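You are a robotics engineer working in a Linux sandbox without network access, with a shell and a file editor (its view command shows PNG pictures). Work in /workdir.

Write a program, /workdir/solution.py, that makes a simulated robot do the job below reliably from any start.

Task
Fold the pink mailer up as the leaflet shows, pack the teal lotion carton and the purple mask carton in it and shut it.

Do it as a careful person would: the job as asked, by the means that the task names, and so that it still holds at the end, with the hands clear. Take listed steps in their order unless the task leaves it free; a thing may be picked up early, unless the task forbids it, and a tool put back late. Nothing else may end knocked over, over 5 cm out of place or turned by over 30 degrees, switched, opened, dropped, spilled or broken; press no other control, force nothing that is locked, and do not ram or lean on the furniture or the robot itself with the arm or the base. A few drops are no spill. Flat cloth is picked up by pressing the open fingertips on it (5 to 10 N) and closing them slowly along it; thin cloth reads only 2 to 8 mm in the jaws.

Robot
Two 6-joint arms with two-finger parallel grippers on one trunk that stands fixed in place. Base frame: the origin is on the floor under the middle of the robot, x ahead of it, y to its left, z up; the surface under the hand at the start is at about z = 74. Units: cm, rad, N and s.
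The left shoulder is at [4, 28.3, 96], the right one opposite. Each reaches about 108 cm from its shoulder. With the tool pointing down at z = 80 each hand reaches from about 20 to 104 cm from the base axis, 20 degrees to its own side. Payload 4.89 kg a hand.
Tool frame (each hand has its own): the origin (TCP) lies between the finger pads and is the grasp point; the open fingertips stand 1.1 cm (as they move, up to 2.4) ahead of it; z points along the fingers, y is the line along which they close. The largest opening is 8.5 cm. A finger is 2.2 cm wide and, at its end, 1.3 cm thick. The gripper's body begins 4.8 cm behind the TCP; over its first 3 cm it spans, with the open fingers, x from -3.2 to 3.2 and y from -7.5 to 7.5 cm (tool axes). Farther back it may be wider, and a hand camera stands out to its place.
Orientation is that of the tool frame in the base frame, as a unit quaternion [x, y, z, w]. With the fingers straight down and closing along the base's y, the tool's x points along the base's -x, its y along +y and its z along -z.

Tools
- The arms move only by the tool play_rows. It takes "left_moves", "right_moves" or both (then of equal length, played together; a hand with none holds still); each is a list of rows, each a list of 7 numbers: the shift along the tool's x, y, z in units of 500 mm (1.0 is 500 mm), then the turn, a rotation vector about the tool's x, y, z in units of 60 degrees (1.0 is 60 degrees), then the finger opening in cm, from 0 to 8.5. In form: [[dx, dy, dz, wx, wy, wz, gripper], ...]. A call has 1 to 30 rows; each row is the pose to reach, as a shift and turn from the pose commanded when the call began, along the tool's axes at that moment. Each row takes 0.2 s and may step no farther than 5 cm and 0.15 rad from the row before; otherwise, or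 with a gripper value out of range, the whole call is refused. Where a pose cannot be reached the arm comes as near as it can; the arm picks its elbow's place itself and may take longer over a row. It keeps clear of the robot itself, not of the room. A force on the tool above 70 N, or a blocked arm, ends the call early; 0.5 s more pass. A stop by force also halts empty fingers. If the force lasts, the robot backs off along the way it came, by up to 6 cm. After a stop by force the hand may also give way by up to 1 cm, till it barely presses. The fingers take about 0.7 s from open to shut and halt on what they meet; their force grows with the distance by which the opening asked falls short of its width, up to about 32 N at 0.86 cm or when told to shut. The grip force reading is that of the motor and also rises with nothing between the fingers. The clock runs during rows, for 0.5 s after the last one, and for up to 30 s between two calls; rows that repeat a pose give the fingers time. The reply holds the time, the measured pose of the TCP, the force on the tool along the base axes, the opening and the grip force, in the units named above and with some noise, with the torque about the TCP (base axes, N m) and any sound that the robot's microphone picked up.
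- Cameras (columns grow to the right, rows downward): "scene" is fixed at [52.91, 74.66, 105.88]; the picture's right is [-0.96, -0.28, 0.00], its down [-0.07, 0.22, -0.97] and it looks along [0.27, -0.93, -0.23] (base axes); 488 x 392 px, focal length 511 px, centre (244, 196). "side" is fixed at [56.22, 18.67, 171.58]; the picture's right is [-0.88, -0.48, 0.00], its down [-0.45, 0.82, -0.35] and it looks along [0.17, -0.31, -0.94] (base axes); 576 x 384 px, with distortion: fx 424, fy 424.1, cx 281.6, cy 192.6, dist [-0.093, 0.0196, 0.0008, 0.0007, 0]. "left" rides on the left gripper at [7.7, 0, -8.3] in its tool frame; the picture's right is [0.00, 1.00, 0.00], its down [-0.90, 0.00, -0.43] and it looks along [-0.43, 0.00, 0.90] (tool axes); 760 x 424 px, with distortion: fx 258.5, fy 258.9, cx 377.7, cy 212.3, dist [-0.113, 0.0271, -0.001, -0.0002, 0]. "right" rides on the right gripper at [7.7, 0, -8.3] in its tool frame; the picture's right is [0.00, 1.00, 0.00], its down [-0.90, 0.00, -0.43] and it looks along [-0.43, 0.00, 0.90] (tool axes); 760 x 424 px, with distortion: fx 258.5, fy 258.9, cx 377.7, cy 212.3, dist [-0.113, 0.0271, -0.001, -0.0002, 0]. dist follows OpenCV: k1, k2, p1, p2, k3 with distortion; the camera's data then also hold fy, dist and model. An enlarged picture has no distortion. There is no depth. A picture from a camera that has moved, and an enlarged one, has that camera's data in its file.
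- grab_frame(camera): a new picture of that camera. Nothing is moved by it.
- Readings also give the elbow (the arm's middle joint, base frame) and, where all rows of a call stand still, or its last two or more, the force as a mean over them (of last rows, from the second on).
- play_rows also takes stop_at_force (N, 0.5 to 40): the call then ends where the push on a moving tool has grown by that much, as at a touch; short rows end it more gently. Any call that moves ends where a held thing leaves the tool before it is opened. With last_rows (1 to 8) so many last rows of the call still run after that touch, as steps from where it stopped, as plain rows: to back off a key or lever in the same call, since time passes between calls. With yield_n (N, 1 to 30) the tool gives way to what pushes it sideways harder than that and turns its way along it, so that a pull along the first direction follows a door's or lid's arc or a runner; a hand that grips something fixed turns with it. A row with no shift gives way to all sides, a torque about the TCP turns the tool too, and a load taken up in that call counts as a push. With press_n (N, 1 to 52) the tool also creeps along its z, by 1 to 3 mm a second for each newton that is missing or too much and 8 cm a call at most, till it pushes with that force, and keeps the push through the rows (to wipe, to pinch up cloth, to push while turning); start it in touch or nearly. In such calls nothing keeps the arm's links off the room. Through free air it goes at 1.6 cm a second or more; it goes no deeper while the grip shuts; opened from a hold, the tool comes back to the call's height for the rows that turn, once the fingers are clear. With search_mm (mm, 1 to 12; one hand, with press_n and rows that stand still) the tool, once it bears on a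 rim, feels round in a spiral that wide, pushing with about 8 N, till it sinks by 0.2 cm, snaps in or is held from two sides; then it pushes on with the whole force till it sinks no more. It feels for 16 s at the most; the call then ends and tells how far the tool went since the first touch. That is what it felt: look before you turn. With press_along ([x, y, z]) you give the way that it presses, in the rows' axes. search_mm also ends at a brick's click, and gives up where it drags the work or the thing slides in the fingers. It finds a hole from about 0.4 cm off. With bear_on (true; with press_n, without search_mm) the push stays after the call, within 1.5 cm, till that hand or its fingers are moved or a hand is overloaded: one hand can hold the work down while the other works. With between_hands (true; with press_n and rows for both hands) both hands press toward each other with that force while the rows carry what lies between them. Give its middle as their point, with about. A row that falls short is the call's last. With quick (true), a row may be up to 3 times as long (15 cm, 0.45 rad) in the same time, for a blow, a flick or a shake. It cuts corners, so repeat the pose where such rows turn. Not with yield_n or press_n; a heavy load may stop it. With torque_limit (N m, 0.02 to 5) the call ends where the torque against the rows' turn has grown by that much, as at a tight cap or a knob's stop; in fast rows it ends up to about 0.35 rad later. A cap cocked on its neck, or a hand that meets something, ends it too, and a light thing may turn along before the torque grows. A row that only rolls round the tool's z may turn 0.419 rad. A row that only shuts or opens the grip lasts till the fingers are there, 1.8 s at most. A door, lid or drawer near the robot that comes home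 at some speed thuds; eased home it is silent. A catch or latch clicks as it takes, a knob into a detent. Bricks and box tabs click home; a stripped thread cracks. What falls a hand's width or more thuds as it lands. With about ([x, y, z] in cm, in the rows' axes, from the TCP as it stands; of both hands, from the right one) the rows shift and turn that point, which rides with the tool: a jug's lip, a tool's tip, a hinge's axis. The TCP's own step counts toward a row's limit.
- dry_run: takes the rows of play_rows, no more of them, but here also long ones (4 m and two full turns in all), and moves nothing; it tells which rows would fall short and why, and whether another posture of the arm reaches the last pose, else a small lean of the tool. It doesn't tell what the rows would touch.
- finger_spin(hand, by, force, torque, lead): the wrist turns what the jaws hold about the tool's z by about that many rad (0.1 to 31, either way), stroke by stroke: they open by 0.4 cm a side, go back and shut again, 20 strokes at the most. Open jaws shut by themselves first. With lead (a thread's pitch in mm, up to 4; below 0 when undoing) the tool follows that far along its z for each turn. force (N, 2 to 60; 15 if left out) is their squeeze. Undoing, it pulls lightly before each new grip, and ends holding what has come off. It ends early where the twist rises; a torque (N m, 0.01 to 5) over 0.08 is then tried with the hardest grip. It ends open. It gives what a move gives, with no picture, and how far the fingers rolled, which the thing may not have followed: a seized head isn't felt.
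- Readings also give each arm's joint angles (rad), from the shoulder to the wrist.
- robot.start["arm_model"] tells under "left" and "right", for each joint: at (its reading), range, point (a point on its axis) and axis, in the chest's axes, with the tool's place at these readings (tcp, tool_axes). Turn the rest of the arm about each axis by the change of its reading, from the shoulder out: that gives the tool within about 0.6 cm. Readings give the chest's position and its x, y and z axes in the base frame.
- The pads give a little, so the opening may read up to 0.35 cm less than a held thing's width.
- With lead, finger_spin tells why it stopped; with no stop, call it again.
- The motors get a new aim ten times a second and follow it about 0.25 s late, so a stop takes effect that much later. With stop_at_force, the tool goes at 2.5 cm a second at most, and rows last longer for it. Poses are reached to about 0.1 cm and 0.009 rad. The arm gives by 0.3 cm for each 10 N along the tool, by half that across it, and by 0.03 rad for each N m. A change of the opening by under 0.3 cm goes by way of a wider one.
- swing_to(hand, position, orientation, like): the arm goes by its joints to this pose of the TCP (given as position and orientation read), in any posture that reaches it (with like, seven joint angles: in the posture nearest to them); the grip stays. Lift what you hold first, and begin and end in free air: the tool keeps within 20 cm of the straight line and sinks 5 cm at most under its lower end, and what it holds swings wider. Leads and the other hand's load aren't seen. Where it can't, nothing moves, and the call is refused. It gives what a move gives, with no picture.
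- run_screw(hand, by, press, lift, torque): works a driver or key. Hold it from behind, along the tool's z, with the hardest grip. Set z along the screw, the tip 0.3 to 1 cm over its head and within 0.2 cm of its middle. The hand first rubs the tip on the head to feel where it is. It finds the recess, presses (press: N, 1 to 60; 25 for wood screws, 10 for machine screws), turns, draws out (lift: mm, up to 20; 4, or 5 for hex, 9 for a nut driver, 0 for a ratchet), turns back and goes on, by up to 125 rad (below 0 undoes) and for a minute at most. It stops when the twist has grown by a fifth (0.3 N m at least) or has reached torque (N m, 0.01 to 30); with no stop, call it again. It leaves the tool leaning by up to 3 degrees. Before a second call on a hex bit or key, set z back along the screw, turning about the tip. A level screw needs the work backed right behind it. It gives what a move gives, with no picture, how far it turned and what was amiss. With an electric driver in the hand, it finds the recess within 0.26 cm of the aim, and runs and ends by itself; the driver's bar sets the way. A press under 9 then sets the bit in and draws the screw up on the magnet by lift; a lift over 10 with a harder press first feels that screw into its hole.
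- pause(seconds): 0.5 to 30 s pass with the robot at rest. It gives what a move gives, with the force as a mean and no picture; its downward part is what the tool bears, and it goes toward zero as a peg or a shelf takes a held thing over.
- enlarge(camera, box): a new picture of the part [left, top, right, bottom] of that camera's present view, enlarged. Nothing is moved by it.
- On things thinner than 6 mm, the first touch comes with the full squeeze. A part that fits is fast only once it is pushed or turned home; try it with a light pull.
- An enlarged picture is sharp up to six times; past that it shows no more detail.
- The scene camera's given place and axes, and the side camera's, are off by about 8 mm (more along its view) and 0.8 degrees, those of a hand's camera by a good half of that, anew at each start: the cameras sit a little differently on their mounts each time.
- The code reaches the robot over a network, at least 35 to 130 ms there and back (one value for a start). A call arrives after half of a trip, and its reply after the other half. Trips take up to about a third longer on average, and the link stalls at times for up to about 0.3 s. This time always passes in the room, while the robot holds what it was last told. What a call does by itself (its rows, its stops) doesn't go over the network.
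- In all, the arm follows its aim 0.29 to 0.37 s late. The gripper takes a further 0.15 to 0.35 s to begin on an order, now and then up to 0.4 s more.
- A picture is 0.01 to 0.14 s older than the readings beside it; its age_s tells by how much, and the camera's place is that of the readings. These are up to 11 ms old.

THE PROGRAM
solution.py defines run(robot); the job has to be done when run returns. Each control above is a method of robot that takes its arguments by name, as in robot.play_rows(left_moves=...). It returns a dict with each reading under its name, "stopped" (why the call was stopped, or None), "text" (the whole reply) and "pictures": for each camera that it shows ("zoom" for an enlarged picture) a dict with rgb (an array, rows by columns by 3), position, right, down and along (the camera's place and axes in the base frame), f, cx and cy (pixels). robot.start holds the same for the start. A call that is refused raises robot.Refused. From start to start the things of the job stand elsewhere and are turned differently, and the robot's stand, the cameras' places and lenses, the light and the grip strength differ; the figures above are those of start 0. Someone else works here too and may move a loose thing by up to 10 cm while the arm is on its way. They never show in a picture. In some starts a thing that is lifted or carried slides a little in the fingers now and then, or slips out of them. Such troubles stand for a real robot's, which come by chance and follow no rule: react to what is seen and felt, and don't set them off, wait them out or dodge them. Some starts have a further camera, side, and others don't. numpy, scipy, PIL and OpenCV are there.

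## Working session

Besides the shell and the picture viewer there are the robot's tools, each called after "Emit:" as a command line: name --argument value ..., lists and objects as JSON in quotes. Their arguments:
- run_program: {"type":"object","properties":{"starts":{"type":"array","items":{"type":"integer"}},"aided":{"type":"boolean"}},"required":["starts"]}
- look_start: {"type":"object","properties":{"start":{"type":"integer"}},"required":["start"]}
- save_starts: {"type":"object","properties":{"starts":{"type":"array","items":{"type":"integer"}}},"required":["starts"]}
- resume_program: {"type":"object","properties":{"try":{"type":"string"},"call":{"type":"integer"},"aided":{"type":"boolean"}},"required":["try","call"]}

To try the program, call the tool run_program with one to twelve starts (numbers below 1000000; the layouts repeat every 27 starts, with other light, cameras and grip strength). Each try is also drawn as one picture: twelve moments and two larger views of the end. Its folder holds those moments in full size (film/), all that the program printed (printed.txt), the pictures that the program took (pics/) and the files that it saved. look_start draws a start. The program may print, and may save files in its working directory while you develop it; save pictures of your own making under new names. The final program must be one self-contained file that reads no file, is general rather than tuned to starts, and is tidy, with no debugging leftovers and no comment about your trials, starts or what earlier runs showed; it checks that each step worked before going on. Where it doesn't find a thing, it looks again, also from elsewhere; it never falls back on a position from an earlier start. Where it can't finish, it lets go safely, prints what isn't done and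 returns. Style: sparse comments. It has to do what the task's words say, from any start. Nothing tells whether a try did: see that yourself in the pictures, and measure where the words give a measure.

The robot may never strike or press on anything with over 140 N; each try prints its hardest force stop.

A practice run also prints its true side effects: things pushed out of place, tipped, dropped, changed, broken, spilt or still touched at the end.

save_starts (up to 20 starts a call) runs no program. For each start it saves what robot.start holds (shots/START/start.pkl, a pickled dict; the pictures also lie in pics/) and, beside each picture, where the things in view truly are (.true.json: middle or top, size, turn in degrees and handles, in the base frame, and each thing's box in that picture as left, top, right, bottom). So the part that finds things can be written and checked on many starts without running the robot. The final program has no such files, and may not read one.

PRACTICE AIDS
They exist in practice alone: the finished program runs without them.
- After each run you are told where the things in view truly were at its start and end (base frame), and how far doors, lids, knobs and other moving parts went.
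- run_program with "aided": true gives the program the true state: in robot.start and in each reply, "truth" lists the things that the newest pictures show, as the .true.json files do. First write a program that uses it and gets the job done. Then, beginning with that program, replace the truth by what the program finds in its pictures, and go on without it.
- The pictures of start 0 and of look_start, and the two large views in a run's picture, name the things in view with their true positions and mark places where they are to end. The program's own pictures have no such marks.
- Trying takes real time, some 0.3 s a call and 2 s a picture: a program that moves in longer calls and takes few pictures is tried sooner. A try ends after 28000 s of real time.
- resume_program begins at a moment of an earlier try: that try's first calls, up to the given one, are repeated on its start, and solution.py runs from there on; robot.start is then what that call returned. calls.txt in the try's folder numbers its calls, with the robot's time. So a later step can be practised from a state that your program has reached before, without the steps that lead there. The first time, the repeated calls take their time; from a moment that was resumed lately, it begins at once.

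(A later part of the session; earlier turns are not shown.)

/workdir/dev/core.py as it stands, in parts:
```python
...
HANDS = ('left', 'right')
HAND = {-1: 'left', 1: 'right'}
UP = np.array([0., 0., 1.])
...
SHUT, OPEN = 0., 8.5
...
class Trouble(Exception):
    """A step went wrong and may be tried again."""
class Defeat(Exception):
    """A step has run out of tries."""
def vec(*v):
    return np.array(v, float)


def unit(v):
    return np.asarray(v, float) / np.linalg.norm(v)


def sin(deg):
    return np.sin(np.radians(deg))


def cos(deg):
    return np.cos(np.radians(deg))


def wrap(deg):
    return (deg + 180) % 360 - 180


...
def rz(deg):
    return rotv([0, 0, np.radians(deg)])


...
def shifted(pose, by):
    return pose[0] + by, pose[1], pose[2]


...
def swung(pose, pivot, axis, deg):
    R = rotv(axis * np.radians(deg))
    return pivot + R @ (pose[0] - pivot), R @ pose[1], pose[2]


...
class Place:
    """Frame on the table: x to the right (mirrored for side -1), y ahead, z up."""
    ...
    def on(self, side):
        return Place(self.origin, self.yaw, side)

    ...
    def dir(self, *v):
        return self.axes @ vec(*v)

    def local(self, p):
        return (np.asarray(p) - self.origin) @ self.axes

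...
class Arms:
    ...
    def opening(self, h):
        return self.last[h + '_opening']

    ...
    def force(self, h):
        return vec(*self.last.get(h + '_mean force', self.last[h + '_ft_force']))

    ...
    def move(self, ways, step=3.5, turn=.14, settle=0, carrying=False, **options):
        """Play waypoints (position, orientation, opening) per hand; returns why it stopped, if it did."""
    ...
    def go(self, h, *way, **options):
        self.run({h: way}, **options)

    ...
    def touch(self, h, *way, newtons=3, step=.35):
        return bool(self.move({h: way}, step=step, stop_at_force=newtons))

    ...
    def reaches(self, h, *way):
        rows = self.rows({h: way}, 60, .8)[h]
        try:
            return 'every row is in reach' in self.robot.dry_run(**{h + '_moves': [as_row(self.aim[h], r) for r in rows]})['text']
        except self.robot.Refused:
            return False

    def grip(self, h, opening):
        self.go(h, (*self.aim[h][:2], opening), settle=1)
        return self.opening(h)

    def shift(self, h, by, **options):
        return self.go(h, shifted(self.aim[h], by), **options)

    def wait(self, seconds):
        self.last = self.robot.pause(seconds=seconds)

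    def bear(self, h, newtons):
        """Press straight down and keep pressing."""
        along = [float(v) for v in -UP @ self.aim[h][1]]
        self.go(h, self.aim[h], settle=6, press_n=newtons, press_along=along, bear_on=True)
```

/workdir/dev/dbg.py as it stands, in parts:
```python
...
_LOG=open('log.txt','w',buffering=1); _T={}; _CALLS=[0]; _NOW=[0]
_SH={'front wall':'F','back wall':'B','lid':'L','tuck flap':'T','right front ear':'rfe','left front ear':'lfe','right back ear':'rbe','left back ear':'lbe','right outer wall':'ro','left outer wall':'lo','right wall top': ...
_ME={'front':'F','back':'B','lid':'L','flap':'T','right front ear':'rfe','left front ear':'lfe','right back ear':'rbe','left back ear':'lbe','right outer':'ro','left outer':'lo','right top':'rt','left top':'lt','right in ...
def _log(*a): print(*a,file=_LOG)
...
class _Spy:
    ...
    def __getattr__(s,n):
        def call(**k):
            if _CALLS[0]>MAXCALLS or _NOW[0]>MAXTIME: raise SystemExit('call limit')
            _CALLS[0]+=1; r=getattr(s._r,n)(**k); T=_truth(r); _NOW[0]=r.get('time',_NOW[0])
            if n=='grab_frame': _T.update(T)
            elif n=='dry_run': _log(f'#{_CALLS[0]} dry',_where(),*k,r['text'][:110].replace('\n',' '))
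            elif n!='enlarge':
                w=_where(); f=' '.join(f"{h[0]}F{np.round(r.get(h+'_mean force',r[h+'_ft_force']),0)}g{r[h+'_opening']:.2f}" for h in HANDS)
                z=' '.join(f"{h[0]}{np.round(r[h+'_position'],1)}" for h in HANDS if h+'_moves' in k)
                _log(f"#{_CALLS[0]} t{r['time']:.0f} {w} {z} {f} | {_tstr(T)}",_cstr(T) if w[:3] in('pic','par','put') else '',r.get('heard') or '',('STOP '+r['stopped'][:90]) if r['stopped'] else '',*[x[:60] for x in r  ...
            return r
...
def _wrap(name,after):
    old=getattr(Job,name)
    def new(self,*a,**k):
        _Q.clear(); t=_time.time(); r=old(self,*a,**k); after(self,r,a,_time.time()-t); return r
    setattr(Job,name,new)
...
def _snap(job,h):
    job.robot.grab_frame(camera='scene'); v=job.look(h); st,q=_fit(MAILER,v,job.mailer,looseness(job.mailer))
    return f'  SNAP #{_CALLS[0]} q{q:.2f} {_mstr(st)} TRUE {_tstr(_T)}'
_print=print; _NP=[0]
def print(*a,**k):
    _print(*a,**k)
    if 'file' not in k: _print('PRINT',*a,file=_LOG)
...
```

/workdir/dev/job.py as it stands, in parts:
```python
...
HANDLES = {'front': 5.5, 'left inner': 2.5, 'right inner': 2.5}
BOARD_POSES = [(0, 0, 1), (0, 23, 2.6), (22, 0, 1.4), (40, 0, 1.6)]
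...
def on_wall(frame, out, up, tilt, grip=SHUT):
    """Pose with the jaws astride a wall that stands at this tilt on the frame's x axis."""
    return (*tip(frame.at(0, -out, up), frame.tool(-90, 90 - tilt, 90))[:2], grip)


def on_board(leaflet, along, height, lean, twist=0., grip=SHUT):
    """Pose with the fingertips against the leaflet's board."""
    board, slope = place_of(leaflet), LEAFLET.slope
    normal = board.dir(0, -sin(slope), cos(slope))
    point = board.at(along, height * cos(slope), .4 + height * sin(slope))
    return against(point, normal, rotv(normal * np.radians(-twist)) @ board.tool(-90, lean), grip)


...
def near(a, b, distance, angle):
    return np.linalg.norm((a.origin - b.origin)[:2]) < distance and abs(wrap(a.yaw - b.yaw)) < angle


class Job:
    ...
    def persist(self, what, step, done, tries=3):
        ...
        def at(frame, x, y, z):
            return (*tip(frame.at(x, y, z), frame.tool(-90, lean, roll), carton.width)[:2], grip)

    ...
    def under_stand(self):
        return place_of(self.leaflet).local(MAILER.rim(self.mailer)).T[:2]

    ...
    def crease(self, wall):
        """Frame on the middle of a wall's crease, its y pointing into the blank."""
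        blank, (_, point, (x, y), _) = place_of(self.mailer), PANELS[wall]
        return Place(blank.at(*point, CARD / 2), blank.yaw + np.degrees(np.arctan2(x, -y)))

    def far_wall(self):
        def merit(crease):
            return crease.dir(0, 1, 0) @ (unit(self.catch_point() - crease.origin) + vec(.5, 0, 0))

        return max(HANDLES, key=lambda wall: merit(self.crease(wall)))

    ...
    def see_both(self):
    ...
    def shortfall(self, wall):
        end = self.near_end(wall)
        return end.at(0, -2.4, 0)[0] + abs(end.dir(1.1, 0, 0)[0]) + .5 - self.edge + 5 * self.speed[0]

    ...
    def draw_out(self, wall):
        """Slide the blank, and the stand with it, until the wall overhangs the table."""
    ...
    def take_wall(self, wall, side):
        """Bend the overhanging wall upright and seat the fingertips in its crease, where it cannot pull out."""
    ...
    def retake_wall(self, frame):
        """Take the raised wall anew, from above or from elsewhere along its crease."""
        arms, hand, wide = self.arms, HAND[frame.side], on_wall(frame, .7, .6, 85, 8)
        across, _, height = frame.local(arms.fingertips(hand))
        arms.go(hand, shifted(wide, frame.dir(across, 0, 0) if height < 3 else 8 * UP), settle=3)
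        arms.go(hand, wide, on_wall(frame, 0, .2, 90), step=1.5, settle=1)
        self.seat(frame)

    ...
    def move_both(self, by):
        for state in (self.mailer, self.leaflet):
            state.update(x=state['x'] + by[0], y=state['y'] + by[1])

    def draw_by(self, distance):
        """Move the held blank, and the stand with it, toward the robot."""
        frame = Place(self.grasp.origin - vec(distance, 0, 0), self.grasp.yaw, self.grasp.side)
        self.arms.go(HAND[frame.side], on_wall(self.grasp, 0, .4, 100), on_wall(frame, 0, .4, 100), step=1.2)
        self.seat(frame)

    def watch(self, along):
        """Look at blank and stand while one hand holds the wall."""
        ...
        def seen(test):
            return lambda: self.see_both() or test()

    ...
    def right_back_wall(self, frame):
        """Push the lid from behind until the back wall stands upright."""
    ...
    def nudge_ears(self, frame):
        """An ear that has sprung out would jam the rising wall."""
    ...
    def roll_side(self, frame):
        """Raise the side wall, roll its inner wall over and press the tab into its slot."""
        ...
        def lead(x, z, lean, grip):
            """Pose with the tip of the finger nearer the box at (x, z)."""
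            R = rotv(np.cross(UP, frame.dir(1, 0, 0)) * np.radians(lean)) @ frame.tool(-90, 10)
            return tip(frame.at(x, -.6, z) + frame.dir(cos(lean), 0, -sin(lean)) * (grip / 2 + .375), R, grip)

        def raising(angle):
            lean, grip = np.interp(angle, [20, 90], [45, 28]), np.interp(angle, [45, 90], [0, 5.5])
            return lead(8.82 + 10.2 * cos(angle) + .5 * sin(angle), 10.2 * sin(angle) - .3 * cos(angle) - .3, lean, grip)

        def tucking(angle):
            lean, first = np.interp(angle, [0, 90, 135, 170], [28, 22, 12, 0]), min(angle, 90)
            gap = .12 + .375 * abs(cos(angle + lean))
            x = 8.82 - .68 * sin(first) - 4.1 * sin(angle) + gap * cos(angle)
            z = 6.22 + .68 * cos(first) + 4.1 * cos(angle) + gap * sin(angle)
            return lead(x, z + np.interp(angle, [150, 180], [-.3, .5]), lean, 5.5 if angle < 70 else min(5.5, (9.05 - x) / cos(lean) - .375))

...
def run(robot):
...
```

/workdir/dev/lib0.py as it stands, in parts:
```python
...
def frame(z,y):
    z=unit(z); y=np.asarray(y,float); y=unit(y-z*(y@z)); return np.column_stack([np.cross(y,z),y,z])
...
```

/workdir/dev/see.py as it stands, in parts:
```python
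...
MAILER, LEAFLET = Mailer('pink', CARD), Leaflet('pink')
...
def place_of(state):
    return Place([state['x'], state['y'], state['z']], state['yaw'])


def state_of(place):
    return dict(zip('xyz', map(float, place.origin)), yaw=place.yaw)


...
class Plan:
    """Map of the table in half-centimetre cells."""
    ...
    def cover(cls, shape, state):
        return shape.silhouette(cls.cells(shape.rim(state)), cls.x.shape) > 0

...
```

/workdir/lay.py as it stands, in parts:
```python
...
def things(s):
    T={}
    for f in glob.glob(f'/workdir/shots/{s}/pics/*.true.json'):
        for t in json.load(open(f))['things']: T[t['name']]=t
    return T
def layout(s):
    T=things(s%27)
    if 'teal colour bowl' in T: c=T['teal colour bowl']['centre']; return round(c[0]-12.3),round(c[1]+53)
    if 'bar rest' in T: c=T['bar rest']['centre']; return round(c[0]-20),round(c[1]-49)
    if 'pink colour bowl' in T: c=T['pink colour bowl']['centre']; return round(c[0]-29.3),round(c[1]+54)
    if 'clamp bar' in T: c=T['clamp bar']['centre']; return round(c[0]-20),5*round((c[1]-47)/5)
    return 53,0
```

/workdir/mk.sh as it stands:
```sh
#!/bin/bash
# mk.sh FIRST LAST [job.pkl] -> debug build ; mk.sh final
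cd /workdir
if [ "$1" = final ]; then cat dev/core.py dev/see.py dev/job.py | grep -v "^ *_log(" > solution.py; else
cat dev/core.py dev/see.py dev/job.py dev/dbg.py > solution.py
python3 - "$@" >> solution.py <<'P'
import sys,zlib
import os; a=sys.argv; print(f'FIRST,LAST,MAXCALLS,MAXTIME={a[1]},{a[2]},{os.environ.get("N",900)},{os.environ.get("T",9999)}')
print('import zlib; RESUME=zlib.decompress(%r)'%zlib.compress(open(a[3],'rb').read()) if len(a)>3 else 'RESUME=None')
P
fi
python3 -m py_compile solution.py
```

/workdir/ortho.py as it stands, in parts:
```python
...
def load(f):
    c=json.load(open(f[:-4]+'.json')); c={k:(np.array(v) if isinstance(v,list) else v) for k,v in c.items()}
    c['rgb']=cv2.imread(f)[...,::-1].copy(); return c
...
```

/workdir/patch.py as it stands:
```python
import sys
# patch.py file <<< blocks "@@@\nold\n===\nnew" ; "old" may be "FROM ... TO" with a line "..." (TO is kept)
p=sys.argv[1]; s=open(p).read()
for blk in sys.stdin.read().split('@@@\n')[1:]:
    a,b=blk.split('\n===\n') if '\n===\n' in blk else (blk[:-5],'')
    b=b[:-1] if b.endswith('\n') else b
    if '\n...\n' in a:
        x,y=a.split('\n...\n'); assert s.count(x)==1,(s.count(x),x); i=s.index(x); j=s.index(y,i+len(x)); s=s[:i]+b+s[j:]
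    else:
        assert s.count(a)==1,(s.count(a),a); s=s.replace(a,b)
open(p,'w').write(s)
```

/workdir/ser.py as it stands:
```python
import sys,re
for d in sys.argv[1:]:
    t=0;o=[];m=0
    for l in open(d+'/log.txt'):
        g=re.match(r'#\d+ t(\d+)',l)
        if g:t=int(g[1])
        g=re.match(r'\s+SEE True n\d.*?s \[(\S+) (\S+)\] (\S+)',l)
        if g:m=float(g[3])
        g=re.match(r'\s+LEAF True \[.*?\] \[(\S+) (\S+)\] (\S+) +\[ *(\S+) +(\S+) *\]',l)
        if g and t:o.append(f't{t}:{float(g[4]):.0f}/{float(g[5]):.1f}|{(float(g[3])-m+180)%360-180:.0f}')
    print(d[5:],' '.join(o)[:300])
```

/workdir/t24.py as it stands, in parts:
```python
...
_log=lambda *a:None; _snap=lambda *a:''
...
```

```bash
cd /workdir && python3 ser.py runs/067_start22 runs/067_start49 runs/067_start6 runs/067_start18; python3 patch.py dev/job.py <<'E'
@@@
COCKED = 2.9
HANDLES
===
HANDLES
@@@
    def tab(self):
...
    def catch_point(self):
===
    def hook(self):
        """Place on the stand of a side wall's tab that may hang behind the board while the wall itself is out."""
        for side in HAND:
            along, depth, _ = place_of(self.leaflet).local(place_of(self.mailer).at(21.55 * side, 0, 0))
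            if self.mailer.get(HAND[-side] + ' inner') and abs(along) < LEAFLET.width / 2 + 1.2 and -1.4 < depth < 1:
                return along, depth

    def catch(self, beyond=-.5):
        """Where along the stand the blank reaches under it, and how deep."""
        if not self.leaflet:
            return None
        x, y = self.under_stand()
        under = (np.abs(x) < LEAFLET.width / 2) & (y > beyond)
        if self.hook() or not under.any():
            return self.hook()
        depth = y[under].max()
        ends = x[under & (y > min(.2, depth - .1)) & ((y < 1.2) | (np.abs(x) > LEAFLET.width / 2 - .7))]
        middle = (ends.min() + ends.max()) / 2 if len(ends) else x[under].mean()
        return np.clip(x[under][y[under].argmax()], middle - 2, middle + 2), depth

@@@
    def handle(self, wall):
===
    def skew(self, wall):
        return wrap(self.leaflet['yaw'] - self.crease(wall).yaw)

    def handle(self, wall):
@@@
        slant = np.tan(np.radians(.3 * wrap(self.leaflet['yaw'] - crease.yaw)))
===
        slant = np.tan(np.radians(.3 * self.skew(wall)))
@@@
        if np.linalg.norm(self.speed) > 1:
===
        if np.linalg.norm(self.speed) > 1.3:
@@@
        both = Plan.cover(MAILER, self.mailer) | (np.abs(x) < LEAFLET.width / 2) & (y > 0) & (y < LEAFLET.depth)
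===
        both = Plan.cover(MAILER, self.mailer) | (np.abs(x) < LEAFLET.width / 2 + 2) & (y > -4) & (y < LEAFLET.depth)
@@@
            self.leaflet['x'] += (self.mailer['x'] - blank.origin[0]) / 2
            self.see_both()
===
            self.leaflet['x'] += self.mailer['x'] - blank.origin[0]
            if self.speed[0] > .25 and self.shortfall(wall) < -3:
                return
            self.see_both()
@@@
        self.mailer[wall] = 100
        arms.go(hand, on_wall(frame, 3, .2, 50, OPEN))
        arms.go(hand, on_wall(frame, out, .2, 50, OPEN),
===
        if out > 1.1:
            raise Trouble('the blank has crept back onto the table')
        self.mailer[wall] = 100
        arms.go(hand, on_wall(frame, 3, .2, 50, OPEN))
        arms.go(hand, on_wall(frame, out, .2, 50, OPEN),
@@@
    def reach_board(self, along, turns):
...
    def set_down(self):
===
    def reach_board(self, along, turns, grip, advance):
        """Pose of the free hand on the board; first moves the work to where that is in reach."""
        side = -self.grasp.side
        for nearer in np.arange(min(self.grasp.origin[0] - self.edge - 2.5, 0), 15, 1.2):
            for lean, twist, height in BOARD_POSES[1::-1] if self.mailer.get('front') else BOARD_POSES:
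                pose, by = on_board(self.leaflet, along, height, lean, twist * side, grip), vec(-nearer, 0, 0)
                if self.arms.reaches(HAND[side], *[shifted(swung(pose, self.catch_point(), UP, t), by + advance) for t in turns]):
                    if abs(nearer) > .5:
                        self.draw_by(nearer)
                        self.move_both(by)
                    return shifted(pose, by)
        raise Trouble('the leaflet is out of reach')

    def strain(self, along, way, turns, hard, grip=OPEN):
        """Draw blank and stand apart along this way while the hand on the board twists the stand through these turns.

        For a hard pull the holding hand presses on the table, which adds friction to its pinch, and the other hand advances.
        """
        arms, holder, hand = self.arms, HAND[self.grasp.side], HAND[-self.grasp.side]
        pose = self.reach_board(along, (0, min(turns), max(turns)), grip, (4.5 if hard else 1) * way)
        ahead, catch, seated = place_of(self.leaflet).dir(0, 1, 0), self.catch_point(), arms.aim[holder]
        pressed, limit = hard and self.grasp.origin[0] > self.edge + 1, np.clip(self.catch()[1] + 5.5, 7, 8.5 if hard else 10)
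        held, aid, swing = (shifted(seated, -.65 * UP), 20, 4) if pressed else (shifted(seated, .3 * UP), 0, 8)
        arms.go(hand, shifted(pose, 6 * UP - ahead), shifted(pose, -1.2 * ahead))
        arms.touch(hand, shifted(pose, 1.5 * ahead), step=.5)
        arms.go(holder, held, settle=1)
        stop, turn, drawn, step, phase, pulls = arms.aim[hand], 0, 0, 1.4, 0, []
        while len(pulls) < (50 if hard else 30) and drawn < limit and phase < len(turns):
            twist = np.clip(turns[phase] - turn, -swing, swing)
            turn, drawn = turn + twist, drawn + step
            stopped = arms.move({holder: [shifted(held, -drawn * way * (not pressed))],
                                 hand: [shifted(swung(stop, catch, UP, turn), drawn * way * pressed)]}, step=.7, turn=.1, settle=2)
            pull, gap = -arms.force(hand) @ way, arms.opening(holder)
            pulls.append(pull)
            _log(f"  PULL {turn:.0f} {turn:.0f}:{drawn - pull / 16:.1f} P{pull:.0f},{arms.force(holder) @ way:.0f},{arms.force(hand) @ np.cross(UP, way):.0f},{arms.force(hand)[2]:.0f} g{gap:.2f} M{arms.last[hand + '_moment'][2]:.1f} A{arms.force(holder) @ np.cross(UP, way):.0f},{arms.force(holder)[2]:.0f}", stopped or '')
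            if gap > .7:
                self.strength = np.clip(pull - aid, self.strength - 8, self.strength - 2).clip(30)
            if stopped or not .1 < gap < 1.3 or len(pulls) > 2 and max(pulls[-2:]) < 5:
                break
            wanted = min(self.strength + aid, 62 if hard else 44 + 4 * phase, pull if gap > .6 else 99)
            jammed = phase and -arms.last[hand + '_moment'][2] * np.sign(twist) > .037 * pull > .9
            if jammed or abs(turn - turns[phase]) < .1 and (pull > wanted - 5 or phase > hard * 9 or len(pulls) > 6 + 5 * phase + 4 * hard):
                phase += 1
                if hard and (jammed or not twist):
                    arms.wait(6)
            room = min(wanted + arms.force(hand) @ way, 65 - np.linalg.norm(arms.force(hand)))
            step = np.clip(room / 18, -.6, 1.1 if pull < 22 else .5 if hard else .9)
        _log(_snap(self, holder))
        slack = max(-arms.force(hand) @ way, 0) / 16 * way
        by = (slack + arms.aim[holder][0] - held[0]) * [1, 1, 0] * (not pressed)
        eased, ahead = shifted(arms.aim[hand], -slack * pressed), rz(turn) @ ahead
        arms.run({holder: [arms.aim[holder], shifted(seated, by)], hand: [eased]}, step=1)
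        arms.go(hand, shifted(eased, -1.2 * ahead), shifted(eased, 7 * UP - ahead), step=2)
        self.grasp = Place(self.grasp.origin + by, self.grasp.yaw, self.grasp.side)
        self.mailer.update(state_of(Place(place_of(self.mailer).origin + by, self.mailer['yaw'])))
        self.leaflet.update(state_of(Place(catch + rz(turn * .6) @ (place_of(self.leaflet).origin - catch), self.leaflet['yaw'] + turn * .6)))

    def work_loose(self, wall, hard):
        """Twisting walks the card out; a flap must stay askew, and once it sits square in the joint it needs a long lever."""
        side, board, skew = self.grasp.side, place_of(self.leaflet), self.skew(wall)
        lever = hard and wall == 'front' and abs(skew) < 7
        place = Place(self.crease(wall).at(-side * HANDLES[wall], 0, 0), self.crease(wall).yaw) if lever else self.handle(wall)
        if not near(place, self.grasp, 2, 7) or not .15 < self.arms.opening(HAND[side]) < .6:
            self.retake_wall(place.on(side))
            _log('  NOTE regrip')
        _log('  NOTE', 'lever' if lever else 'hard' if hard else 'soft')
        if lever:
            along = np.clip(board.local(place.origin)[0] - 12.5 * side, -19, 19)
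            return self.strain(along, unit((board.at(along, 0, 0) - place.origin) * [1, 1, 0]), (0, 0, 0), hard, SHUT)
        way = unit((self.catch_point() - self.grasp.origin) * [1, 1, 0])
        square = np.degrees(np.arcsin(np.cross(board.dir(0, 1, 0), way)[2]))
        turns = square + np.sign(square) * vec(-min(abs(square), 11), *(1, -1) * (5 if hard else 2), 0) * vec(1, *[20 if self.hook() else 14] * (11 if hard else 5))
        if wall == 'front':
            turns = np.copysign(np.maximum((skew + turns) * np.sign(skew), 10), skew) - skew
        self.strain(np.clip(self.catch()[0], -15.5, 15.5), way, turns, hard)

    def pull_free(self):
        """One hand holds the blank by the wall opposite the catch while the other works the stand off it."""
        arms, wall = self.arms, next((wall for wall in HANDLES if self.mailer.get(wall)), self.far_wall())
        raised = self.mailer.get(wall, 0) > 35
        if not raised:
            self.draw_out(wall)
        if not self.catch():
            return
        along, depths = self.catch()[0], []
        side = 1 if .8 * place_of(self.leaflet).at(along, -14, 0)[1] > self.handle(wall).origin[1] else -1
        if raised:
            self.retake_wall(self.handle(wall).on(side))
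            self.mailer[wall] = 100
        else:
            self.take_wall(wall, side)
        while True:
            self.watch(along)
            _log('  NOTE held', HAND[side], 't', round(arms.last['time']), self.grasp.origin[:2].round(), self.crease(wall).local(self.grasp.origin)[:2].round(1), 'skew', round(self.skew(wall)), self.catch() and self.crease(wall).local(self.catch_point())[:2].round(1), 'str', round(self.strength))
            if not self.catch():
                break
            along, depth = self.catch()
            depths.append(depth)
            if len(depths) > 6 and min(depths[-6:]) > min(depths[:-6]) - .3:
                break
            self.work_loose(wall, hard=any(np.diff(depths) > -1.2))
        stuck = self.catch()
        if self.grasp.origin[0] < self.edge + 1:
            self.set_down()
        arms.grip(HAND[side], 8)
        arms.shift(HAND[side], 12 * UP)
        if stuck:
            raise Defeat('the blank is stuck fast in the leaflet\'s stand')

@@@
    def line_up(self, goal):
...
    def push_leaflet(self):
===
@@@
        def flatten():
            for wall in HANDLES:
...
    # Moving the mailer
===
        if not self.catch():
            return
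        try:
            self.persist('free the blank from the leaflet', self.pull_free, seen(lambda: not self.catch(.3)), 4)
        finally:
            if not seen(back)():
                self.persist('put the leaflet back', self.push_leaflet, seen(back))
        for wall in HANDLES:
            if self.mailer.get(wall, 0) > 30:
                self.persist('flatten the blank', lambda: self.flatten(wall), seen(lambda: self.mailer[wall] < 30), 4)

@@@
        if not (arms.move({h: [shifted(w[0], -.75 * UP)] for h, w in zip(HANDS, ways)}, step=.4, settle=1)
                or arms.move({h: [shifted(p, -.75 * UP) for p in w[1:]] for h, w in zip(HANDS, ways)}, step=.8, settle=1)):
            self.mailer.update(state_of(way[-1]))
===
        stopped = arms.move({h: [shifted(w[0], -.75 * UP)] for h, w in zip(HANDS, ways)}, step=.4, settle=1)
        self.seen = arms.last['time']
        if not (stopped or arms.move({h: [shifted(p, -.75 * UP) for p in w[1:]] for h, w in zip(HANDS, ways)}, step=1.5 if caught else .8, settle=1)):
            self.mailer.update(state_of(way[-1]))
E
grep -n "hooked\|loose(\|self.tab" dev/job.py; cat t24.py | head -60
```

```text
067_start22 t25:-6/6.6|-99 t57:-6/7.3|-27 t79:-6/6.4|-28 t101:-6/6.2|-29 t188:-5/5.3|-27 t215:-4/6.1|-27 t250:-4/5.2|-29 t266:-4/3.9|-26 t281:-4/3.9|-21 t297:-4/3.9|-21 t312:-3/3.8|-20 t336:-4/4.5|-17 t362:-8/5.5|1 t394:2/3.6|2 t441:3/4.5|1 t478:3/4.6|1 t513:2/4.0|1
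067_start49 t27:-6/6.6|-99 t55:-6/6.4|-29 t78:-6/6.4|-29 t101:-6/6.2|-29 t119:-6/5.7|-27 t144:-5/5.6|-27 t167:-5/5.2|-27 t192:-4/5.4|-27 t218:-4/1.4|-27 t221:-5/4.2|-24
067_start6 t13:6/2.0|-78 t35:6/2.8|26 t53:6/3.4|30 t77:6/3.3|30 t121:-4/3.2|0 t200:-6/4.7|0 t226:-7/3.6|0 t278:-6/3.8|0 t316:-6/4.2|0 t362:-6/4.0|0 t413:-5/4.2|0 t462:-5/4.1|0 t512:-4/4.3|0
067_start18 t13:14/2.4|-88 t37:14/2.4|-71 t53:14/2.7|-71 t82:15/3.5|-73 t242:15/2.3|-75 t396:15/2.3|-78
560:    def work_loose(self, wall, hard):
603:            self.work_loose(wall, hard=any(np.diff(depths) > -1.2))
__name__='x'; exec(open('mock.py').read())
L=pickle.load(open('leaflets.pkl','rb'))
_log=lambda *a:None; _snap=lambda *a:''
class M(Mock):
    def play_rows(s,**k):
        r=super().play_rows(**k); r['time']=s.t; return r
for s in (4,13,18,22):
    T=things(s); m=T['pink mailer']; r=M(s); j=Job(r); j.edge=layout(s)[0]
    j.mailer=dict(x=m['centre'][0],y=m['centre'][1],z=74,yaw=m['yaw']); j.leaflet=dict(L[s],z=74); j.home=dict(j.leaflet)
    j.spot=Place([j.edge+7.6,0,74],-90); j.reversed=Place([72.5,0,74],90); j.clutter=Plan.x<0
    j.cartons={c:dict(x=T[c.name]['centre'][0],y=T[c.name]['centre'][1],z=74,yaw=T[c.name]['yaw']) for c in (TEAL,PURPLE)}
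    Job.see_mailer=lambda j,v,o=({},),radius=0,good=0: j.mailer.update(o[-1] if j.mailer.get('_f') else o[0]) or True
    Job.see_carton=lambda *a: True; Job.look=lambda j,*h:[None]; Job.see_leaflet=lambda *a:True
    fl=Job.flatten
    j.flatten=lambda w:(fl(j,w),j.mailer.update(_f=1))
    try: j.pull_free()
    except (SystemExit,Trouble) as e: print(repr(e),r.t)
    print(s,r.t,{k:round(v) for k,v in j.mailer.items() if v})
    if s in (4,18):
        j.mailer['left inner' if s==4 else 'right inner']=12; j.mailer['front']=0
        w=[h+' inner' for h in HANDS if j.mailer.get(h+' inner')][0]; b=place_of(j.leaflet); c=j.crease(w); bl=place_of(j.mailer)
        j.leaflet.update(state_of(Place(c.at(3 if s==4 else -17,37.4,0),c.yaw))); j.mailer[w]=12; j.mailer['_f']=1
        print('hook',j.tab(),j.hooked(),j.loose()); j.unhook(); print(j.tab(),j.leaflet,j.home)
```

```bash
cd /workdir && python3 patch.py dev/job.py <<'E'
@@@
        turns = square + np.sign(square) * vec(-min(abs(square), 11), *(1, -1) * (5 if hard else 2), 0) * vec(1, *[20 if self.hook() else 14] * (11 if hard else 5))
===
        swing = np.copysign(20 if self.hook() else 14, square)
        turns = square + vec(-np.clip(square, -11, 11), *(swing, -swing) * (5 if hard else 2), 0)
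@@@
(pull > wanted - 5 or phase > hard * 9 or len(pulls) > 6 + 5 * phase + 4 * hard):
===
(pull > wanted - 5 or phase and twist or len(pulls) > 6 + 4 * hard):
@@@
        level = (*arms.pose(holder), SHUT)
...
        for rise in (0, .7, 1.4):
===
        def lift():
            """Tilt the box so that a finger gets under the flat wall, and stand the wall up."""
            level = (*arms.pose(holder), SHUT)
            pivot = frame.at(-8.9 if self.mailer.get(holder + ' outer') else -21.5, 0, 0)
            tilt = np.degrees(5.6 / np.linalg.norm(frame.at(21.6, 0, 0) - pivot))
            half, full = (swung(level, pivot, np.cross(frame.dir(1, 0, 0), UP), a) for a in (tilt / 2, tilt))
            under = lead(19.4, 2.1, 45, SHUT)
            outside = shifted(under, frame.dir(5.5, 0, 0))
            arms.go(hand, shifted(outside, 8 * UP), outside)
            arms.go(holder, half, full, step=.6, settle=1)
            arms.go(hand, under, step=1.5)
            arms.go(holder, half, level, step=.6)
            arms.bear(holder, 16)
            arms.go(hand, *[raising(a) for a in range(20, 91, 10)], step=1.2)

        outer, parts = self.mailer.get(hand + ' outer', 0), ((15, 30, 45), (60, 75, 90), (105, 120, 135))
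        if outer > 25 and self.mailer[hand + ' top'] > 20:
            astride, parts = lead(4.5 + 6.1 * cos(outer), 4.5 + 6.1 * sin(outer), 45, 8), ((75, 90), parts[-1])
            arms.go(hand, shifted(astride, frame.dir(5, 0, 5)), astride, step=2)
        else:
            lift()
        for part in parts:
            arms.go(hand, *[tucking(a) for a in part], step=.5, settle=2)
        _log(_fault(self, hand))
@@@
            if not self.mailer.get(HAND[-side] + ' outer'):
                self.right_back_wall(frame)
            self.nudge_ears(frame)
===
            if self.mailer.get(HAND[side] + ' outer', 0) < 25:
                if not self.mailer.get(HAND[-side] + ' outer'):
                    self.right_back_wall(frame)
                self.nudge_ears(frame)
@@@
            others = [(0, 0, 0), (40, 0, 0), (50, 40, 40), (75, 50, 50)]
===
            others = [(0, 0, 0), (40, 0, 0), (15, 70, 0), (52, 52, 45), (75, 50, 50)]
E
grep -n "^TEAL\|^PURPLE\|^LEAFLET\|^MAILER" -A1 dev/see.py; sed -n '/^class Carton/,/^TEAL/p' dev/see.py; cat mock.py | head -50; python3 - <<'E'
__name__='x'; exec(open('/workdir/mock.py').read())
for s in (21,5,9,12): print(s, things(s)['pink mailer']['centre'], things(s)['pink mailer']['yaw'])
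E
```

```text
108:MAILER, LEAFLET = Mailer('pink', CARD), Leaflet('pink')
109:TEAL = Carton('teal lotion carton', 'teal', 10, 9, 5, 1.8)
110:PURPLE = Carton('purple mask carton', 'purple', 0, 11, 3.4, 1.9)
111-
class Carton(Shape):
    def __init__(self, name, colour, lean, *size):
        self.name, self.lean, self.size, self.width = name, lean, vec(*size), size[1]
        super().__init__(colour)

    def faces(self, state):
        ring = np.array([(1, 1, 0), (-1, 1, 0), (-1, -1, 0), (1, -1, 0)]) * self.size / 2
        low, high = ring, ring + UP * self.size[2]
        return [high] + [np.array([low[i - 1], low[i], high[i], high[i - 1]]) for i in range(4)]


class Leaflet(Shape):
    """The three largest drawings on the sloping board; its origin is the middle of the lower edge."""
    width, depth, slope = 42, 18, 61
    drawings = ([(4.3, 1), (15.7, 1), (15.7, 7.8), (4.3, 7.8)],
                [(-15.3, 6.4), (-12.3, 8.5), (-5.2, 5.8), (-5.2, 3.2), (-8.1, 1.1), (-15.3, 3.8)],
                [(.2, 14.6), (2.8, 16.7), (9.2, 14.5), (9.2, 12.2), (6.6, 10.2), (.2, 12.6)])

    def faces(self, state):
        return [np.array(outline) @ [[1, 0, 0], [0, cos(self.slope), sin(self.slope)]] + .4 * UP for outline in self.drawings]


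MAILER, LEAFLET = Mailer('pink', CARD), Leaflet('pink')
TEAL = Carton('teal lotion carton', 'teal', 10, 9, 5, 1.8)
"""Kinematic stand-in for the robot: catches Python errors and over-long rows, lists the parking plans."""
import sys,pickle,glob
exec(open('/workdir/vt.py').read()); exec(open('/workdir/dev/job.py').read())
class Mock:
    class Refused(Exception): pass
    def __init__(s,n):
        s.start=pickle.load(open(f'/workdir/shots/{n}/start.pkl','rb')); s.r={k:v for k,v in s.start.items() if k not in('pictures',)}; s.r['stopped']=None; s.t=0
        s.p={h:(vec(*s.r[h+'_position']),Rot.from_quat(s.r[h+'_orientation']).as_matrix()) for h in HANDS}
        s.files=sorted(glob.glob(f'/workdir/runs/031_start{n}/pics/*.png'))[-6:]; s.k=0
    def play_rows(s,**k):
        for h in HANDS:
            if h+'_moves' not in k: continue
            p0,R0=p,R=s.p[h]; assert 1<=len(k[h+'_moves'])<=30
            for row in k[h+'_moves']:
                q,Q=p0+R0@vec(*row[:3])*50,R0@rotv(vec(*row[3:6])*np.pi/3)
                assert np.linalg.norm(q-p)<5 and np.linalg.norm(turn_between(R,Q))<.15; p,R=q,Q
                assert abs(split(R)[2])<2.5,np.degrees(split(R))
            s.p[h]=p,R; g=row[6]
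            s.r.update({h+'_position':list(p),h+'_orientation':list(Rot.from_matrix(R).as_quat()),h+'_opening':{0:.3,4:5,2.4:3.4}.get(round(g,2),g)})
        s.t+=.6+.2*len(k.get('left_moves') or k['right_moves']); return dict(s.r)
    def pause(s,seconds): s.t+=seconds; return dict(s.r)
    def dry_run(s,**k): return {'text':'every row is in reach'}
    def grab_frame(s,camera):
        s.k+=1; return {'pictures':{camera:pic(s.files[(s.k-1)%6])}}
if __name__=='__main__':
    sv=Job.survey
    def survey(j):
        sv(j); print('edge',j.edge,j.spot.origin)
        Job.see_mailer=lambda j,v,o=({},),r=0: j.mailer.update(o[0]) or True
        Job.see_carton=lambda *a: True; Job.look=lambda j,*h:[None]; Job.is_inside=lambda *a:True
    Job.survey=survey; pk=Job.park
    def park(j,c,z): a=fmt(j.cartons[c]); pk(j,c,z); print('park',c.colour,a,'->',fmt(j.cartons[c]))
    Job.park=park; sl=Job.slide
    def slide(j): sl(j); print('slide',fmt(j.mailer))
    Job.slide=slide
    m=Mock(int(sys.argv[1])); t=time.time(); run(m); print(m.t,time.time()-t)Traceback (most recent call last):
  File "<stdin>", line 1, in <module>
  File "<string>", line 3, in <module>
  File "<string>", line 936
    _log(_fault(self, hand))        for rise in (0, .7, 1.4):
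                                    ^^^
SyntaxError: invalid syntax
```

```bash
cd /workdir && python3 - <<'E'
p='dev/job.py'; s=open(p).read()
s=s.replace("_log(_fault(self, hand))        for rise","_log(_fault(self, hand))\n        for rise")
open(p,'w').write(s)
E
python3 -m py_compile dev/job.py; grep -n "    def .*    def \|)    def \|)    # " dev/job.py; grep -n -B3 "def catch_point\|def set_down\|def push_leaflet\|# Moving the mailer" dev/job.py | cut -c1-100; python3 - <<'E'
__name__='x'; exec(open('/workdir/mock.py').read())
for s in (21,5,9,12): print(s, things(s)['pink mailer']['centre'], things(s)['pink mailer']['yaw'])
E
```

```text
367-        ends = x[under & (y > min(.2, depth - .1)) & ((y < 1.2) | (np.abs(x) > LEAFLET.width / 2
368-        middle = (ends.min() + ends.max()) / 2 if len(ends) else x[under].mean()
369-        return np.clip(x[under][y[under].argmax()], middle - 2, middle + 2), depth
370:    def catch_point(self):
--
609-        arms.shift(HAND[side], 12 * UP)
610-        if stuck:
611-            raise Defeat('the blank is stuck fast in the leaflet\'s stand')
612:    def set_down(self):
--
617-        self.draw_by(-by)
618-        self.mailer['x'] += by
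619-
620:    def push_leaflet(self):
--
655-        for wall in HANDLES:
656-            if self.mailer.get(wall, 0) > 30:
657-                self.persist('flatten the blank', lambda: self.flatten(wall), seen(lambda: self.
658:    # Moving the mailer
21 [79.8, -11.3, 74.2] -42.0
5 [76.1, -19.8, 74.1] 76.0
9 [70.0, 9.9, 74.1] -53.0
12 [87.4, -3.6, 74.1] 123.0
```

```bash
cd /workdir && python3 - <<'E'
p='dev/job.py'; s=open(p).read()
for k in ("    def catch_point(self):","    def set_down(self):","    # Moving the mailer"):
    s=s.replace("\n"+k,"\n\n"+k)
s=s.replace("raise Defeat('the blank is stuck fast in the leaflet\\'s stand')",'raise Defeat("the blank is stuck fast in the leaflet\'s stand")')
open(p,'w').write(s)
p='dev/dbg.py'; s=open(p).read()
s=s.replace("_print=print;","""_F={}
_wrap('survey',lambda s,r,a,dt:_F.update(on=np.hypot(s.mailer['x']-76.1,s.mailer['y']+19.8)<2.5))
def _fault(job,hand):
    if _F.get('on') and hand=='right':
        _F['on']=0; job.arms.grip(hand,6); raise Trouble('injected')
    return ''
_print=print;""")
open(p,'w').write(s)
E
cat > t25.py <<'E'
__name__='x'; exec(open('mock.py').read())
L=pickle.load(open('leaflets.pkl','rb'))
_log=lambda *a:print(*a) if 'NOTE' in a[0] else None; _snap=lambda *a:''; _fault=lambda *a:''
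class M(Mock):
    def play_rows(s,**k):
        r=super().play_rows(**k); r['time']=s.t
        for h in HANDS: r[h+'_ft_force']=[-30,0,5]
        return r
st=Job.strain
def strain(j,along,way,turns,hard,*a): print('   strain',round(along,1),way.round(2),np.round(turns)); st(j,along,way,turns,hard,*a)
Job.strain=strain
for s in (4,13,6):
    T=things(s); m=T['pink mailer']; r=M(s); j=Job(r); j.edge=layout(s)[0]
    j.mailer=dict(x=m['centre'][0],y=m['centre'][1],z=74,yaw=m['yaw']); j.leaflet=dict(L[s],z=74); j.home=dict(j.leaflet)
    j.spot=Place([j.edge+7.6,0,74],-90); j.reversed=Place([72.5,0,74],90); j.clutter=Plan.x<0
    j.cartons={}
    Job.see_mailer=lambda j,v,o=({},),radius=0,good=0: j.mailer.update(o[0]) or True
    Job.see_carton=lambda *a: True; Job.look=lambda j,*h:[None]; Job.see_leaflet=lambda *a:True
    w=j.watch; n=[0]
    def watch(a):
        n[0]+=1; w(a)
        if n[0]>2: raise SystemExit
        c=j.crease('front')
        if s==6 and n[0]==2: j.leaflet.update(state_of(Place(c.at(4,28,0),c.yaw)))
    j.watch=watch
    try: j.pull_free()
    except (SystemExit,Trouble,Defeat) as e: print(repr(e),r.t)
j.mailer.update({'right outer':52,'right top':55}); j.roll_side(j.spot.on(1)); j.mailer.update({'right outer':0}); j.roll_side(j.spot.on(1))
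E
python3 t25.py 2>&1 | cut -c1-170
```

```text
  NOTE draw left inner 4.0 [0. 0.]
  NOTE draw left inner -3.4 [0. 0.]
  NOTE held left t 35 [56.  2.] [ 2.5 -0. ] skew 27 [ 0.1 36.9] str 56
  NOTE regrip
  NOTE soft
   strain -3.8 [ 0.89 -0.45 -0.  ] [-17. -48.  -8. -48.  -8. -28.]
  NOTE held left t 62 [52.  8.] [-1.  0.] skew 11 None str 56
  NOTE draw front 16.5 [0. 0.]
  NOTE draw front -4.7 [0. 0.]
  NOTE held left t 39 [56. -1.] [ 5.5 -0. ] skew 38 [-6.3 25.3] str 56
  NOTE regrip
  NOTE soft
   strain 15.5 [ 0.9  -0.43 -0.  ] [-15. -28. -12. -28. -12. -26.]
  NOTE held left t 71 [52.  8.] [-1.3 -0. ] skew 30 None str 56
  NOTE draw front 9.1 [0. 0.]
  NOTE draw front -2.6 [0. 0.]
  NOTE held left t 34 [ 56. -10.] [3.8 0. ] skew 16 [-5.6 29.9] str 56
  NOTE regrip
  NOTE soft
   strain 5.8 [ 1. -0. -0.] [-0. -6.  3. -6.  3. -6.]
  NOTE held left t 63 [50. -3.] [-3.1 -0. ] skew 0 [-2. 28.] str 56
  NOTE regrip
  NOTE lever
   strain 14.0 [ 0.87 -0.49  0.  ] [0 0 0]
SystemExit() 116.20000000000003
```

```bash
cd /workdir && N=1100 T=1150 ./mk.sh 0 11
```

```text
(no output)
```

Emit:
run_program --starts '[54,60,67,71,76,77,58,72,32,36,39,48]' --aided true

```text
start 54: the program ran to its end; ended at 1004 s after 487 calls; force stops 0; side effects: none; picture: runs/068_start54/film.png
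truly, at the start (base frame, cm): pink mailer middle [77.7, -6.2, 74.3], turned -59.0 degrees; teal lotion carton middle [76.9, 20.4, 74.9], turned -165.0 degrees; pink mailer inside top [78.0, -6.0, 74.4], turned -59.0 degrees; purple mask carton middle [69.4, -35.1, 74.9], turned -21.0 degrees; teal colour bowl middle [70.3, -53.0, 76.6], turned 20.0 degrees; pink mailer left inner wall middle [68.0, 9.7, 74.2], turned to 0.0 degrees (shut 90.0, open 0.0); pink mailer left wall top middle [69.7, 6.9, 74.1], turned to 0.1 degrees (shut 90.0, open 0.0); pink mailer left outer wall middle [71.5, 4.0, 74.1], turned to 0.8 degrees (shut 90.0, open 0.0); pink mailer right front ear middle [76.4, -19.5, 74.4], turned to -0.0 degrees (shut 90.0, open 0.0); pink mailer left back ear middle [79.0, 7.2, 74.2], turned to 0.9 degrees (shut 90.0, open 0.0); pink mailer left front ear middle [65.2, -1.2, 74.2], turned to 0.9 degrees (shut 90.0, open 0.0); clamp bar middle [78.0, 44.8, 75.4], turned 0.0 degrees; pink mailer front wall middle [70.7, -10.4, 74.3], turned to 0.0 degrees (shut 90.0, open 0.0); pink mailer left lid wing middle [86.4, 10.8, 74.2], turned to 0.7 degrees (shut 90.0, open 0.0); clamp bar middle [78.0, 49.0, 75.4], turned 0.0 degrees; pink colour bowl middle [87.3, -54.0, 76.6], turned -20.0 degrees
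truly, at the end (base frame, cm): pink mailer middle [67.2, -0.2, 74.1], turned -88.0 degrees; teal lotion carton middle [67.6, -0.1, 75.2], turned -178.0 degrees; pink mailer inside top [67.6, -0.2, 74.3], turned -88.0 degrees; purple mask carton middle [66.7, -0.6, 77.0], turned 91.0 degrees; pink mailer right wall top middle [67.5, -8.7, 80.2], turned to 94.2 degrees (shut 90.0, open 0.0); pink mailer left wall top middle [67.0, 8.3, 80.2], turned to 93.8 degrees (shut 90.0, open 0.0); pink mailer right front ear middle [64.6, -8.8, 77.1], turned to 89.4 degrees (shut 90.0, open 0.0); pink mailer left front ear middle [64.1, 8.2, 77.1], turned to 89.5 degrees (shut 90.0, open 0.0); pink mailer right outer wall middle [67.5, -9.1, 77.2], turned to 89.6 degrees (shut 90.0, open 0.0); pink mailer left outer wall middle [67.0, 8.6, 77.2], turned to 89.6 degrees (shut 90.0, open 0.0); pink mailer right inner wall middle [67.5, -8.3, 77.2], turned to 85.1 degrees (shut 90.0, open 0.0); pink mailer left inner wall middle [67.0, 7.9, 77.2], turned to 85.5 degrees (shut 90.0, open 0.0); pink mailer right lid wing middle [67.6, -7.5, 77.8], turned to 100.1 degrees (shut 90.0, open 0.0); pink mailer left lid wing middle [67.2, 7.2, 77.8], turned to 96.5 degrees (shut 90.0, open 0.0); pink mailer left back ear middle [69.9, 8.4, 77.0], turned to 89.5 degrees (shut 90.0, open 0.0); pink mailer right back ear middle [70.3, -8.6, 77.0], turned to 89.5 degrees (shut 90.0, open 0.0)
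truly, parts that move: pink mailer left inner wall turns from 90 (shut) to 0 (open) degrees: 0 at the start, -0.3 to 101.6 on the way, 85.5 at the end; pink mailer left wall top turns from 90 (shut) to 0 (open) degrees: 0.1 at the start, -0.4 to 97.6 on the way, 93.8 at the end; pink mailer left outer wall turns from 90 (shut) to 0 (open) degrees: 0.8 at the start, -0.9 to 90.5 on the way, 89.6 at the end; pink mailer right front ear turns from 90 (shut) to 0 (open) degrees: -0 at the start, -27.8 to 157.3 on the way, 89.4 at the end; pink mailer left back ear turns from 90 (shut) to 0 (open) degrees: 0.9 at the start, -27.8 to 147.3 on the way, 89.5 at the end; pink mailer left front ear turns from 90 (shut) to 0 (open) degrees: 0.9 at the start, -27.8 to 157.4 on the way, 89.5 at the end; pink mailer front wall turns from 90 (shut) to 0 (open) degrees: 0 at the start, 0 to 148.5 on the way, 90.1 at the end; pink mailer left lid wing turns from 90 (shut) to 0 (open) degrees: 0.7 at the start, 0.6 to 166.8 on the way, 96.5 at the end
The mailer is folded, packed and shut.

start 60: the program ran to its end; ended at 970 s after 462 calls; force stops 0; side effects: none; picture: runs/068_start60/film.png
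truly, at the start (base frame, cm): pink mailer middle [69.4, -6.4, 74.2], turned -95.0 degrees; teal lotion carton middle [64.9, 23.5, 74.9], turned 62.0 degrees; pink mailer inside top [69.8, -6.4, 74.4], turned -95.0 degrees; purple mask carton middle [83.8, -29.3, 74.9], turned 132.0 degrees; pink mailer left front ear middle [62.3, 5.0, 74.4], turned to -0.1 degrees (shut 90.0, open 0.0); pink mailer right front ear middle [60.4, -16.4, 74.2], turned to 0.8 degrees (shut 90.0, open 0.0); pink mailer left inner wall middle [71.0, 12.1, 74.3], turned to -0.1 degrees (shut 90.0, open 0.0); pink mailer left wall top middle [70.7, 8.8, 74.3], turned to -0.1 degrees (shut 90.0, open 0.0); pink mailer right wall top middle [68.0, -21.6, 74.2], turned to 0.1 degrees (shut 90.0, open 0.0); pink mailer right inner wall middle [67.8, -24.9, 74.2], turned to 0.1 degrees (shut 90.0, open 0.0); pink mailer right outer wall middle [68.3, -18.2, 74.2], turned to 0.6 degrees (shut 90.0, open 0.0); pink mailer left outer wall middle [70.4, 5.5, 74.3], turned to -0.5 degrees (shut 90.0, open 0.0); pink mailer front wall middle [61.2, -5.7, 74.2], turned to 0.1 degrees (shut 90.0, open 0.0); pink mailer right back ear middle [76.5, -17.8, 74.2], turned to 1.0 degrees (shut 90.0, open 0.0); pink mailer left back ear middle [78.4, 3.6, 74.3], turned to -0.0 degrees (shut 90.0, open 0.0); clamp bar middle [73.0, 39.8, 75.4], turned 0.0 degrees
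truly, at the end (base frame, cm): pink mailer middle [63.4, -2.3, 74.1], turned -88.0 degrees; teal lotion carton middle [63.9, -2.2, 75.2], turned 3.0 degrees; pink mailer inside top [63.8, -2.3, 74.3], turned -88.0 degrees; purple mask carton middle [63.2, -2.4, 77.0], turned -86.0 degrees; pink mailer right wall top middle [63.8, -10.8, 80.2], turned to 94.1 degrees (shut 90.0, open 0.0); pink mailer left wall top middle [63.1, 6.2, 80.2], turned to 94.3 degrees (shut 90.0, open 0.0); pink mailer right front ear middle [61.0, -11.0, 77.0], turned to 89.5 degrees (shut 90.0, open 0.0); pink mailer left front ear middle [60.3, 6.1, 77.0], turned to 89.5 degrees (shut 90.0, open 0.0); pink mailer right outer wall middle [63.8, -11.2, 77.2], turned to 89.6 degrees (shut 90.0, open 0.0); pink mailer left outer wall middle [63.1, 6.5, 77.2], turned to 89.6 degrees (shut 90.0, open 0.0); pink mailer right inner wall middle [63.8, -10.5, 77.2], turned to 85.2 degrees (shut 90.0, open 0.0); pink mailer right lid wing middle [64.1, -9.6, 77.8], turned to 100.1 degrees (shut 90.0, open 0.0); pink mailer left inner wall middle [63.1, 5.8, 77.2], turned to 85.0 degrees (shut 90.0, open 0.0); pink mailer left lid wing middle [63.5, 5.1, 77.8], turned to 97.7 degrees (shut 90.0, open 0.0); pink mailer right back ear middle [66.7, -10.7, 77.1], turned to 89.4 degrees (shut 90.0, open 0.0); pink mailer left back ear middle [66.0, 6.3, 77.1], turned to 89.4 degrees (shut 90.0, open 0.0)
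truly, parts that move: pink mailer left front ear turns from 90 (shut) to 0 (open) degrees: -0.1 at the start, -32.1 to 154.7 on the way, 89.5 at the end; pink mailer right front ear turns from 90 (shut) to 0 (open) degrees: 0.8 at the start, -32.1 to 154.7 on the way, 89.5 at the end; pink mailer left inner wall turns from 90 (shut) to 0 (open) degrees: -0.1 at the start, -0.2 to 107.2 on the way, 85 at the end; pink mailer left wall top turns from 90 (shut) to 0 (open) degrees: -0.1 at the start, -0.2 to 98.8 on the way, 94.3 at the end; pink mailer right wall top turns from 90 (shut) to 0 (open) degrees: 0.1 at the start, -0.3 to 98.8 on the way, 94.1 at the end; pink mailer right inner wall turns from 90 (shut) to 0 (open) degrees: 0.1 at the start, -0.1 to 102.3 on the way, 85.2 at the end; pink mailer right outer wall turns from 90 (shut) to 0 (open) degrees: 0.6 at the start, -0.1 to 90.4 on the way, 89.6 at the end; pink mailer left outer wall turns from 90 (shut) to 0 (open) degrees: -0.5 at the start, -3.1 to 90.4 on the way, 89.6 at the end
The mailer is folded, packed and shut.

start 67: the program crashed; ended at 1151 s after 595 calls; force stops 0; side effects: care box is still touched; care box front is still touched; care leaflet is still touched; picture: runs/068_start67/film.png
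truly, at the start (base frame, cm): pink mailer middle [77.7, 0.2, 74.2], turned -127.0 degrees; teal lotion carton middle [69.3, 29.1, 74.9], turned -63.0 degrees; pink mailer inside top [78.0, -0.1, 74.4], turned -127.0 degrees; purple mask carton middle [77.3, -27.7, 74.9], turned -30.0 degrees; pink mailer front wall middle [71.2, 5.1, 74.2], turned to 0.0 degrees (shut 90.0, open 0.0); pink mailer left front ear middle [77.8, 13.6, 74.2], turned to -0.0 degrees (shut 90.0, open 0.0); pink mailer right front ear middle [64.7, -3.5, 74.2], turned to 0.2 degrees (shut 90.0, open 0.0); pink mailer right inner wall middle [66.4, -14.6, 74.2], turned to 0.1 degrees (shut 90.0, open 0.0); pink mailer right wall top middle [68.4, -12.0, 74.2], turned to 0.2 degrees (shut 90.0, open 0.0); pink mailer left outer wall middle [84.9, 9.7, 74.2], turned to -0.6 degrees (shut 90.0, open 0.0); pink mailer right outer wall middle [70.5, -9.3, 74.2], turned to -0.2 degrees (shut 90.0, open 0.0); pink mailer left wall top middle [86.9, 12.3, 74.2], turned to 0.2 degrees (shut 90.0, open 0.0); pink mailer left inner wall middle [88.9, 15.0, 74.2], turned to 0.4 degrees (shut 90.0, open 0.0); teal colour bowl middle [65.3, -43.0, 76.6], turned 20.0 degrees; pink mailer right back ear middle [77.6, -13.3, 74.3], turned to -0.0 degrees (shut 90.0, open 0.0); pink mailer back wall middle [84.2, -4.8, 74.3], turned to 0.0 degrees (shut 90.0, open 0.0)
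truly, at the end (base frame, cm): pink mailer middle [72.9, 6.8, 74.2], turned -135.0 degrees; teal lotion carton middle [69.3, 29.1, 74.9], turned -63.0 degrees; pink mailer inside top [73.2, 6.6, 74.4], turned -135.0 degrees; purple mask carton middle [77.2, -27.8, 74.9], turned -28.0 degrees; pink mailer front wall middle [69.4, 10.2, 77.2], turned to 96.1 degrees (shut 90.0, open 0.0); pink mailer tuck flap middle [89.9, -10.0, 74.7], turned to 0.3 degrees (shut 90.0, open 0.0); pink mailer left front ear middle [77.0, 17.9, 77.3], turned to -0.1 degrees (shut 90.0, open 0.0); pink mailer left lid wing middle [91.4, 2.5, 74.6], turned to -0.5 degrees (shut 90.0, open 0.0); pink mailer lid middle [84.4, -4.6, 74.5], turned to 0.3 degrees (shut 90.0, open 0.0); pink mailer left outer wall middle [81.2, 15.3, 74.4], turned to 0.0 degrees (shut 90.0, open 0.0); pink mailer right front ear middle [61.8, 2.6, 77.0], turned to 0.2 degrees (shut 90.0, open 0.0); pink mailer back wall middle [78.7, 1.1, 74.3], turned to 1.2 degrees (shut 90.0, open 0.0); pink mailer left wall top middle [83.6, 17.7, 74.4], turned to -0.1 degrees (shut 90.0, open 0.0); pink mailer right outer wall middle [64.5, -1.6, 74.2], turned to 1.1 degrees (shut 90.0, open 0.0); pink mailer left back ear middle [86.2, 8.8, 74.4], turned to -0.0 degrees (shut 90.0, open 0.0); mailer leaflet middle [108.0, 3.6, 87.5], turned -114.0 degrees
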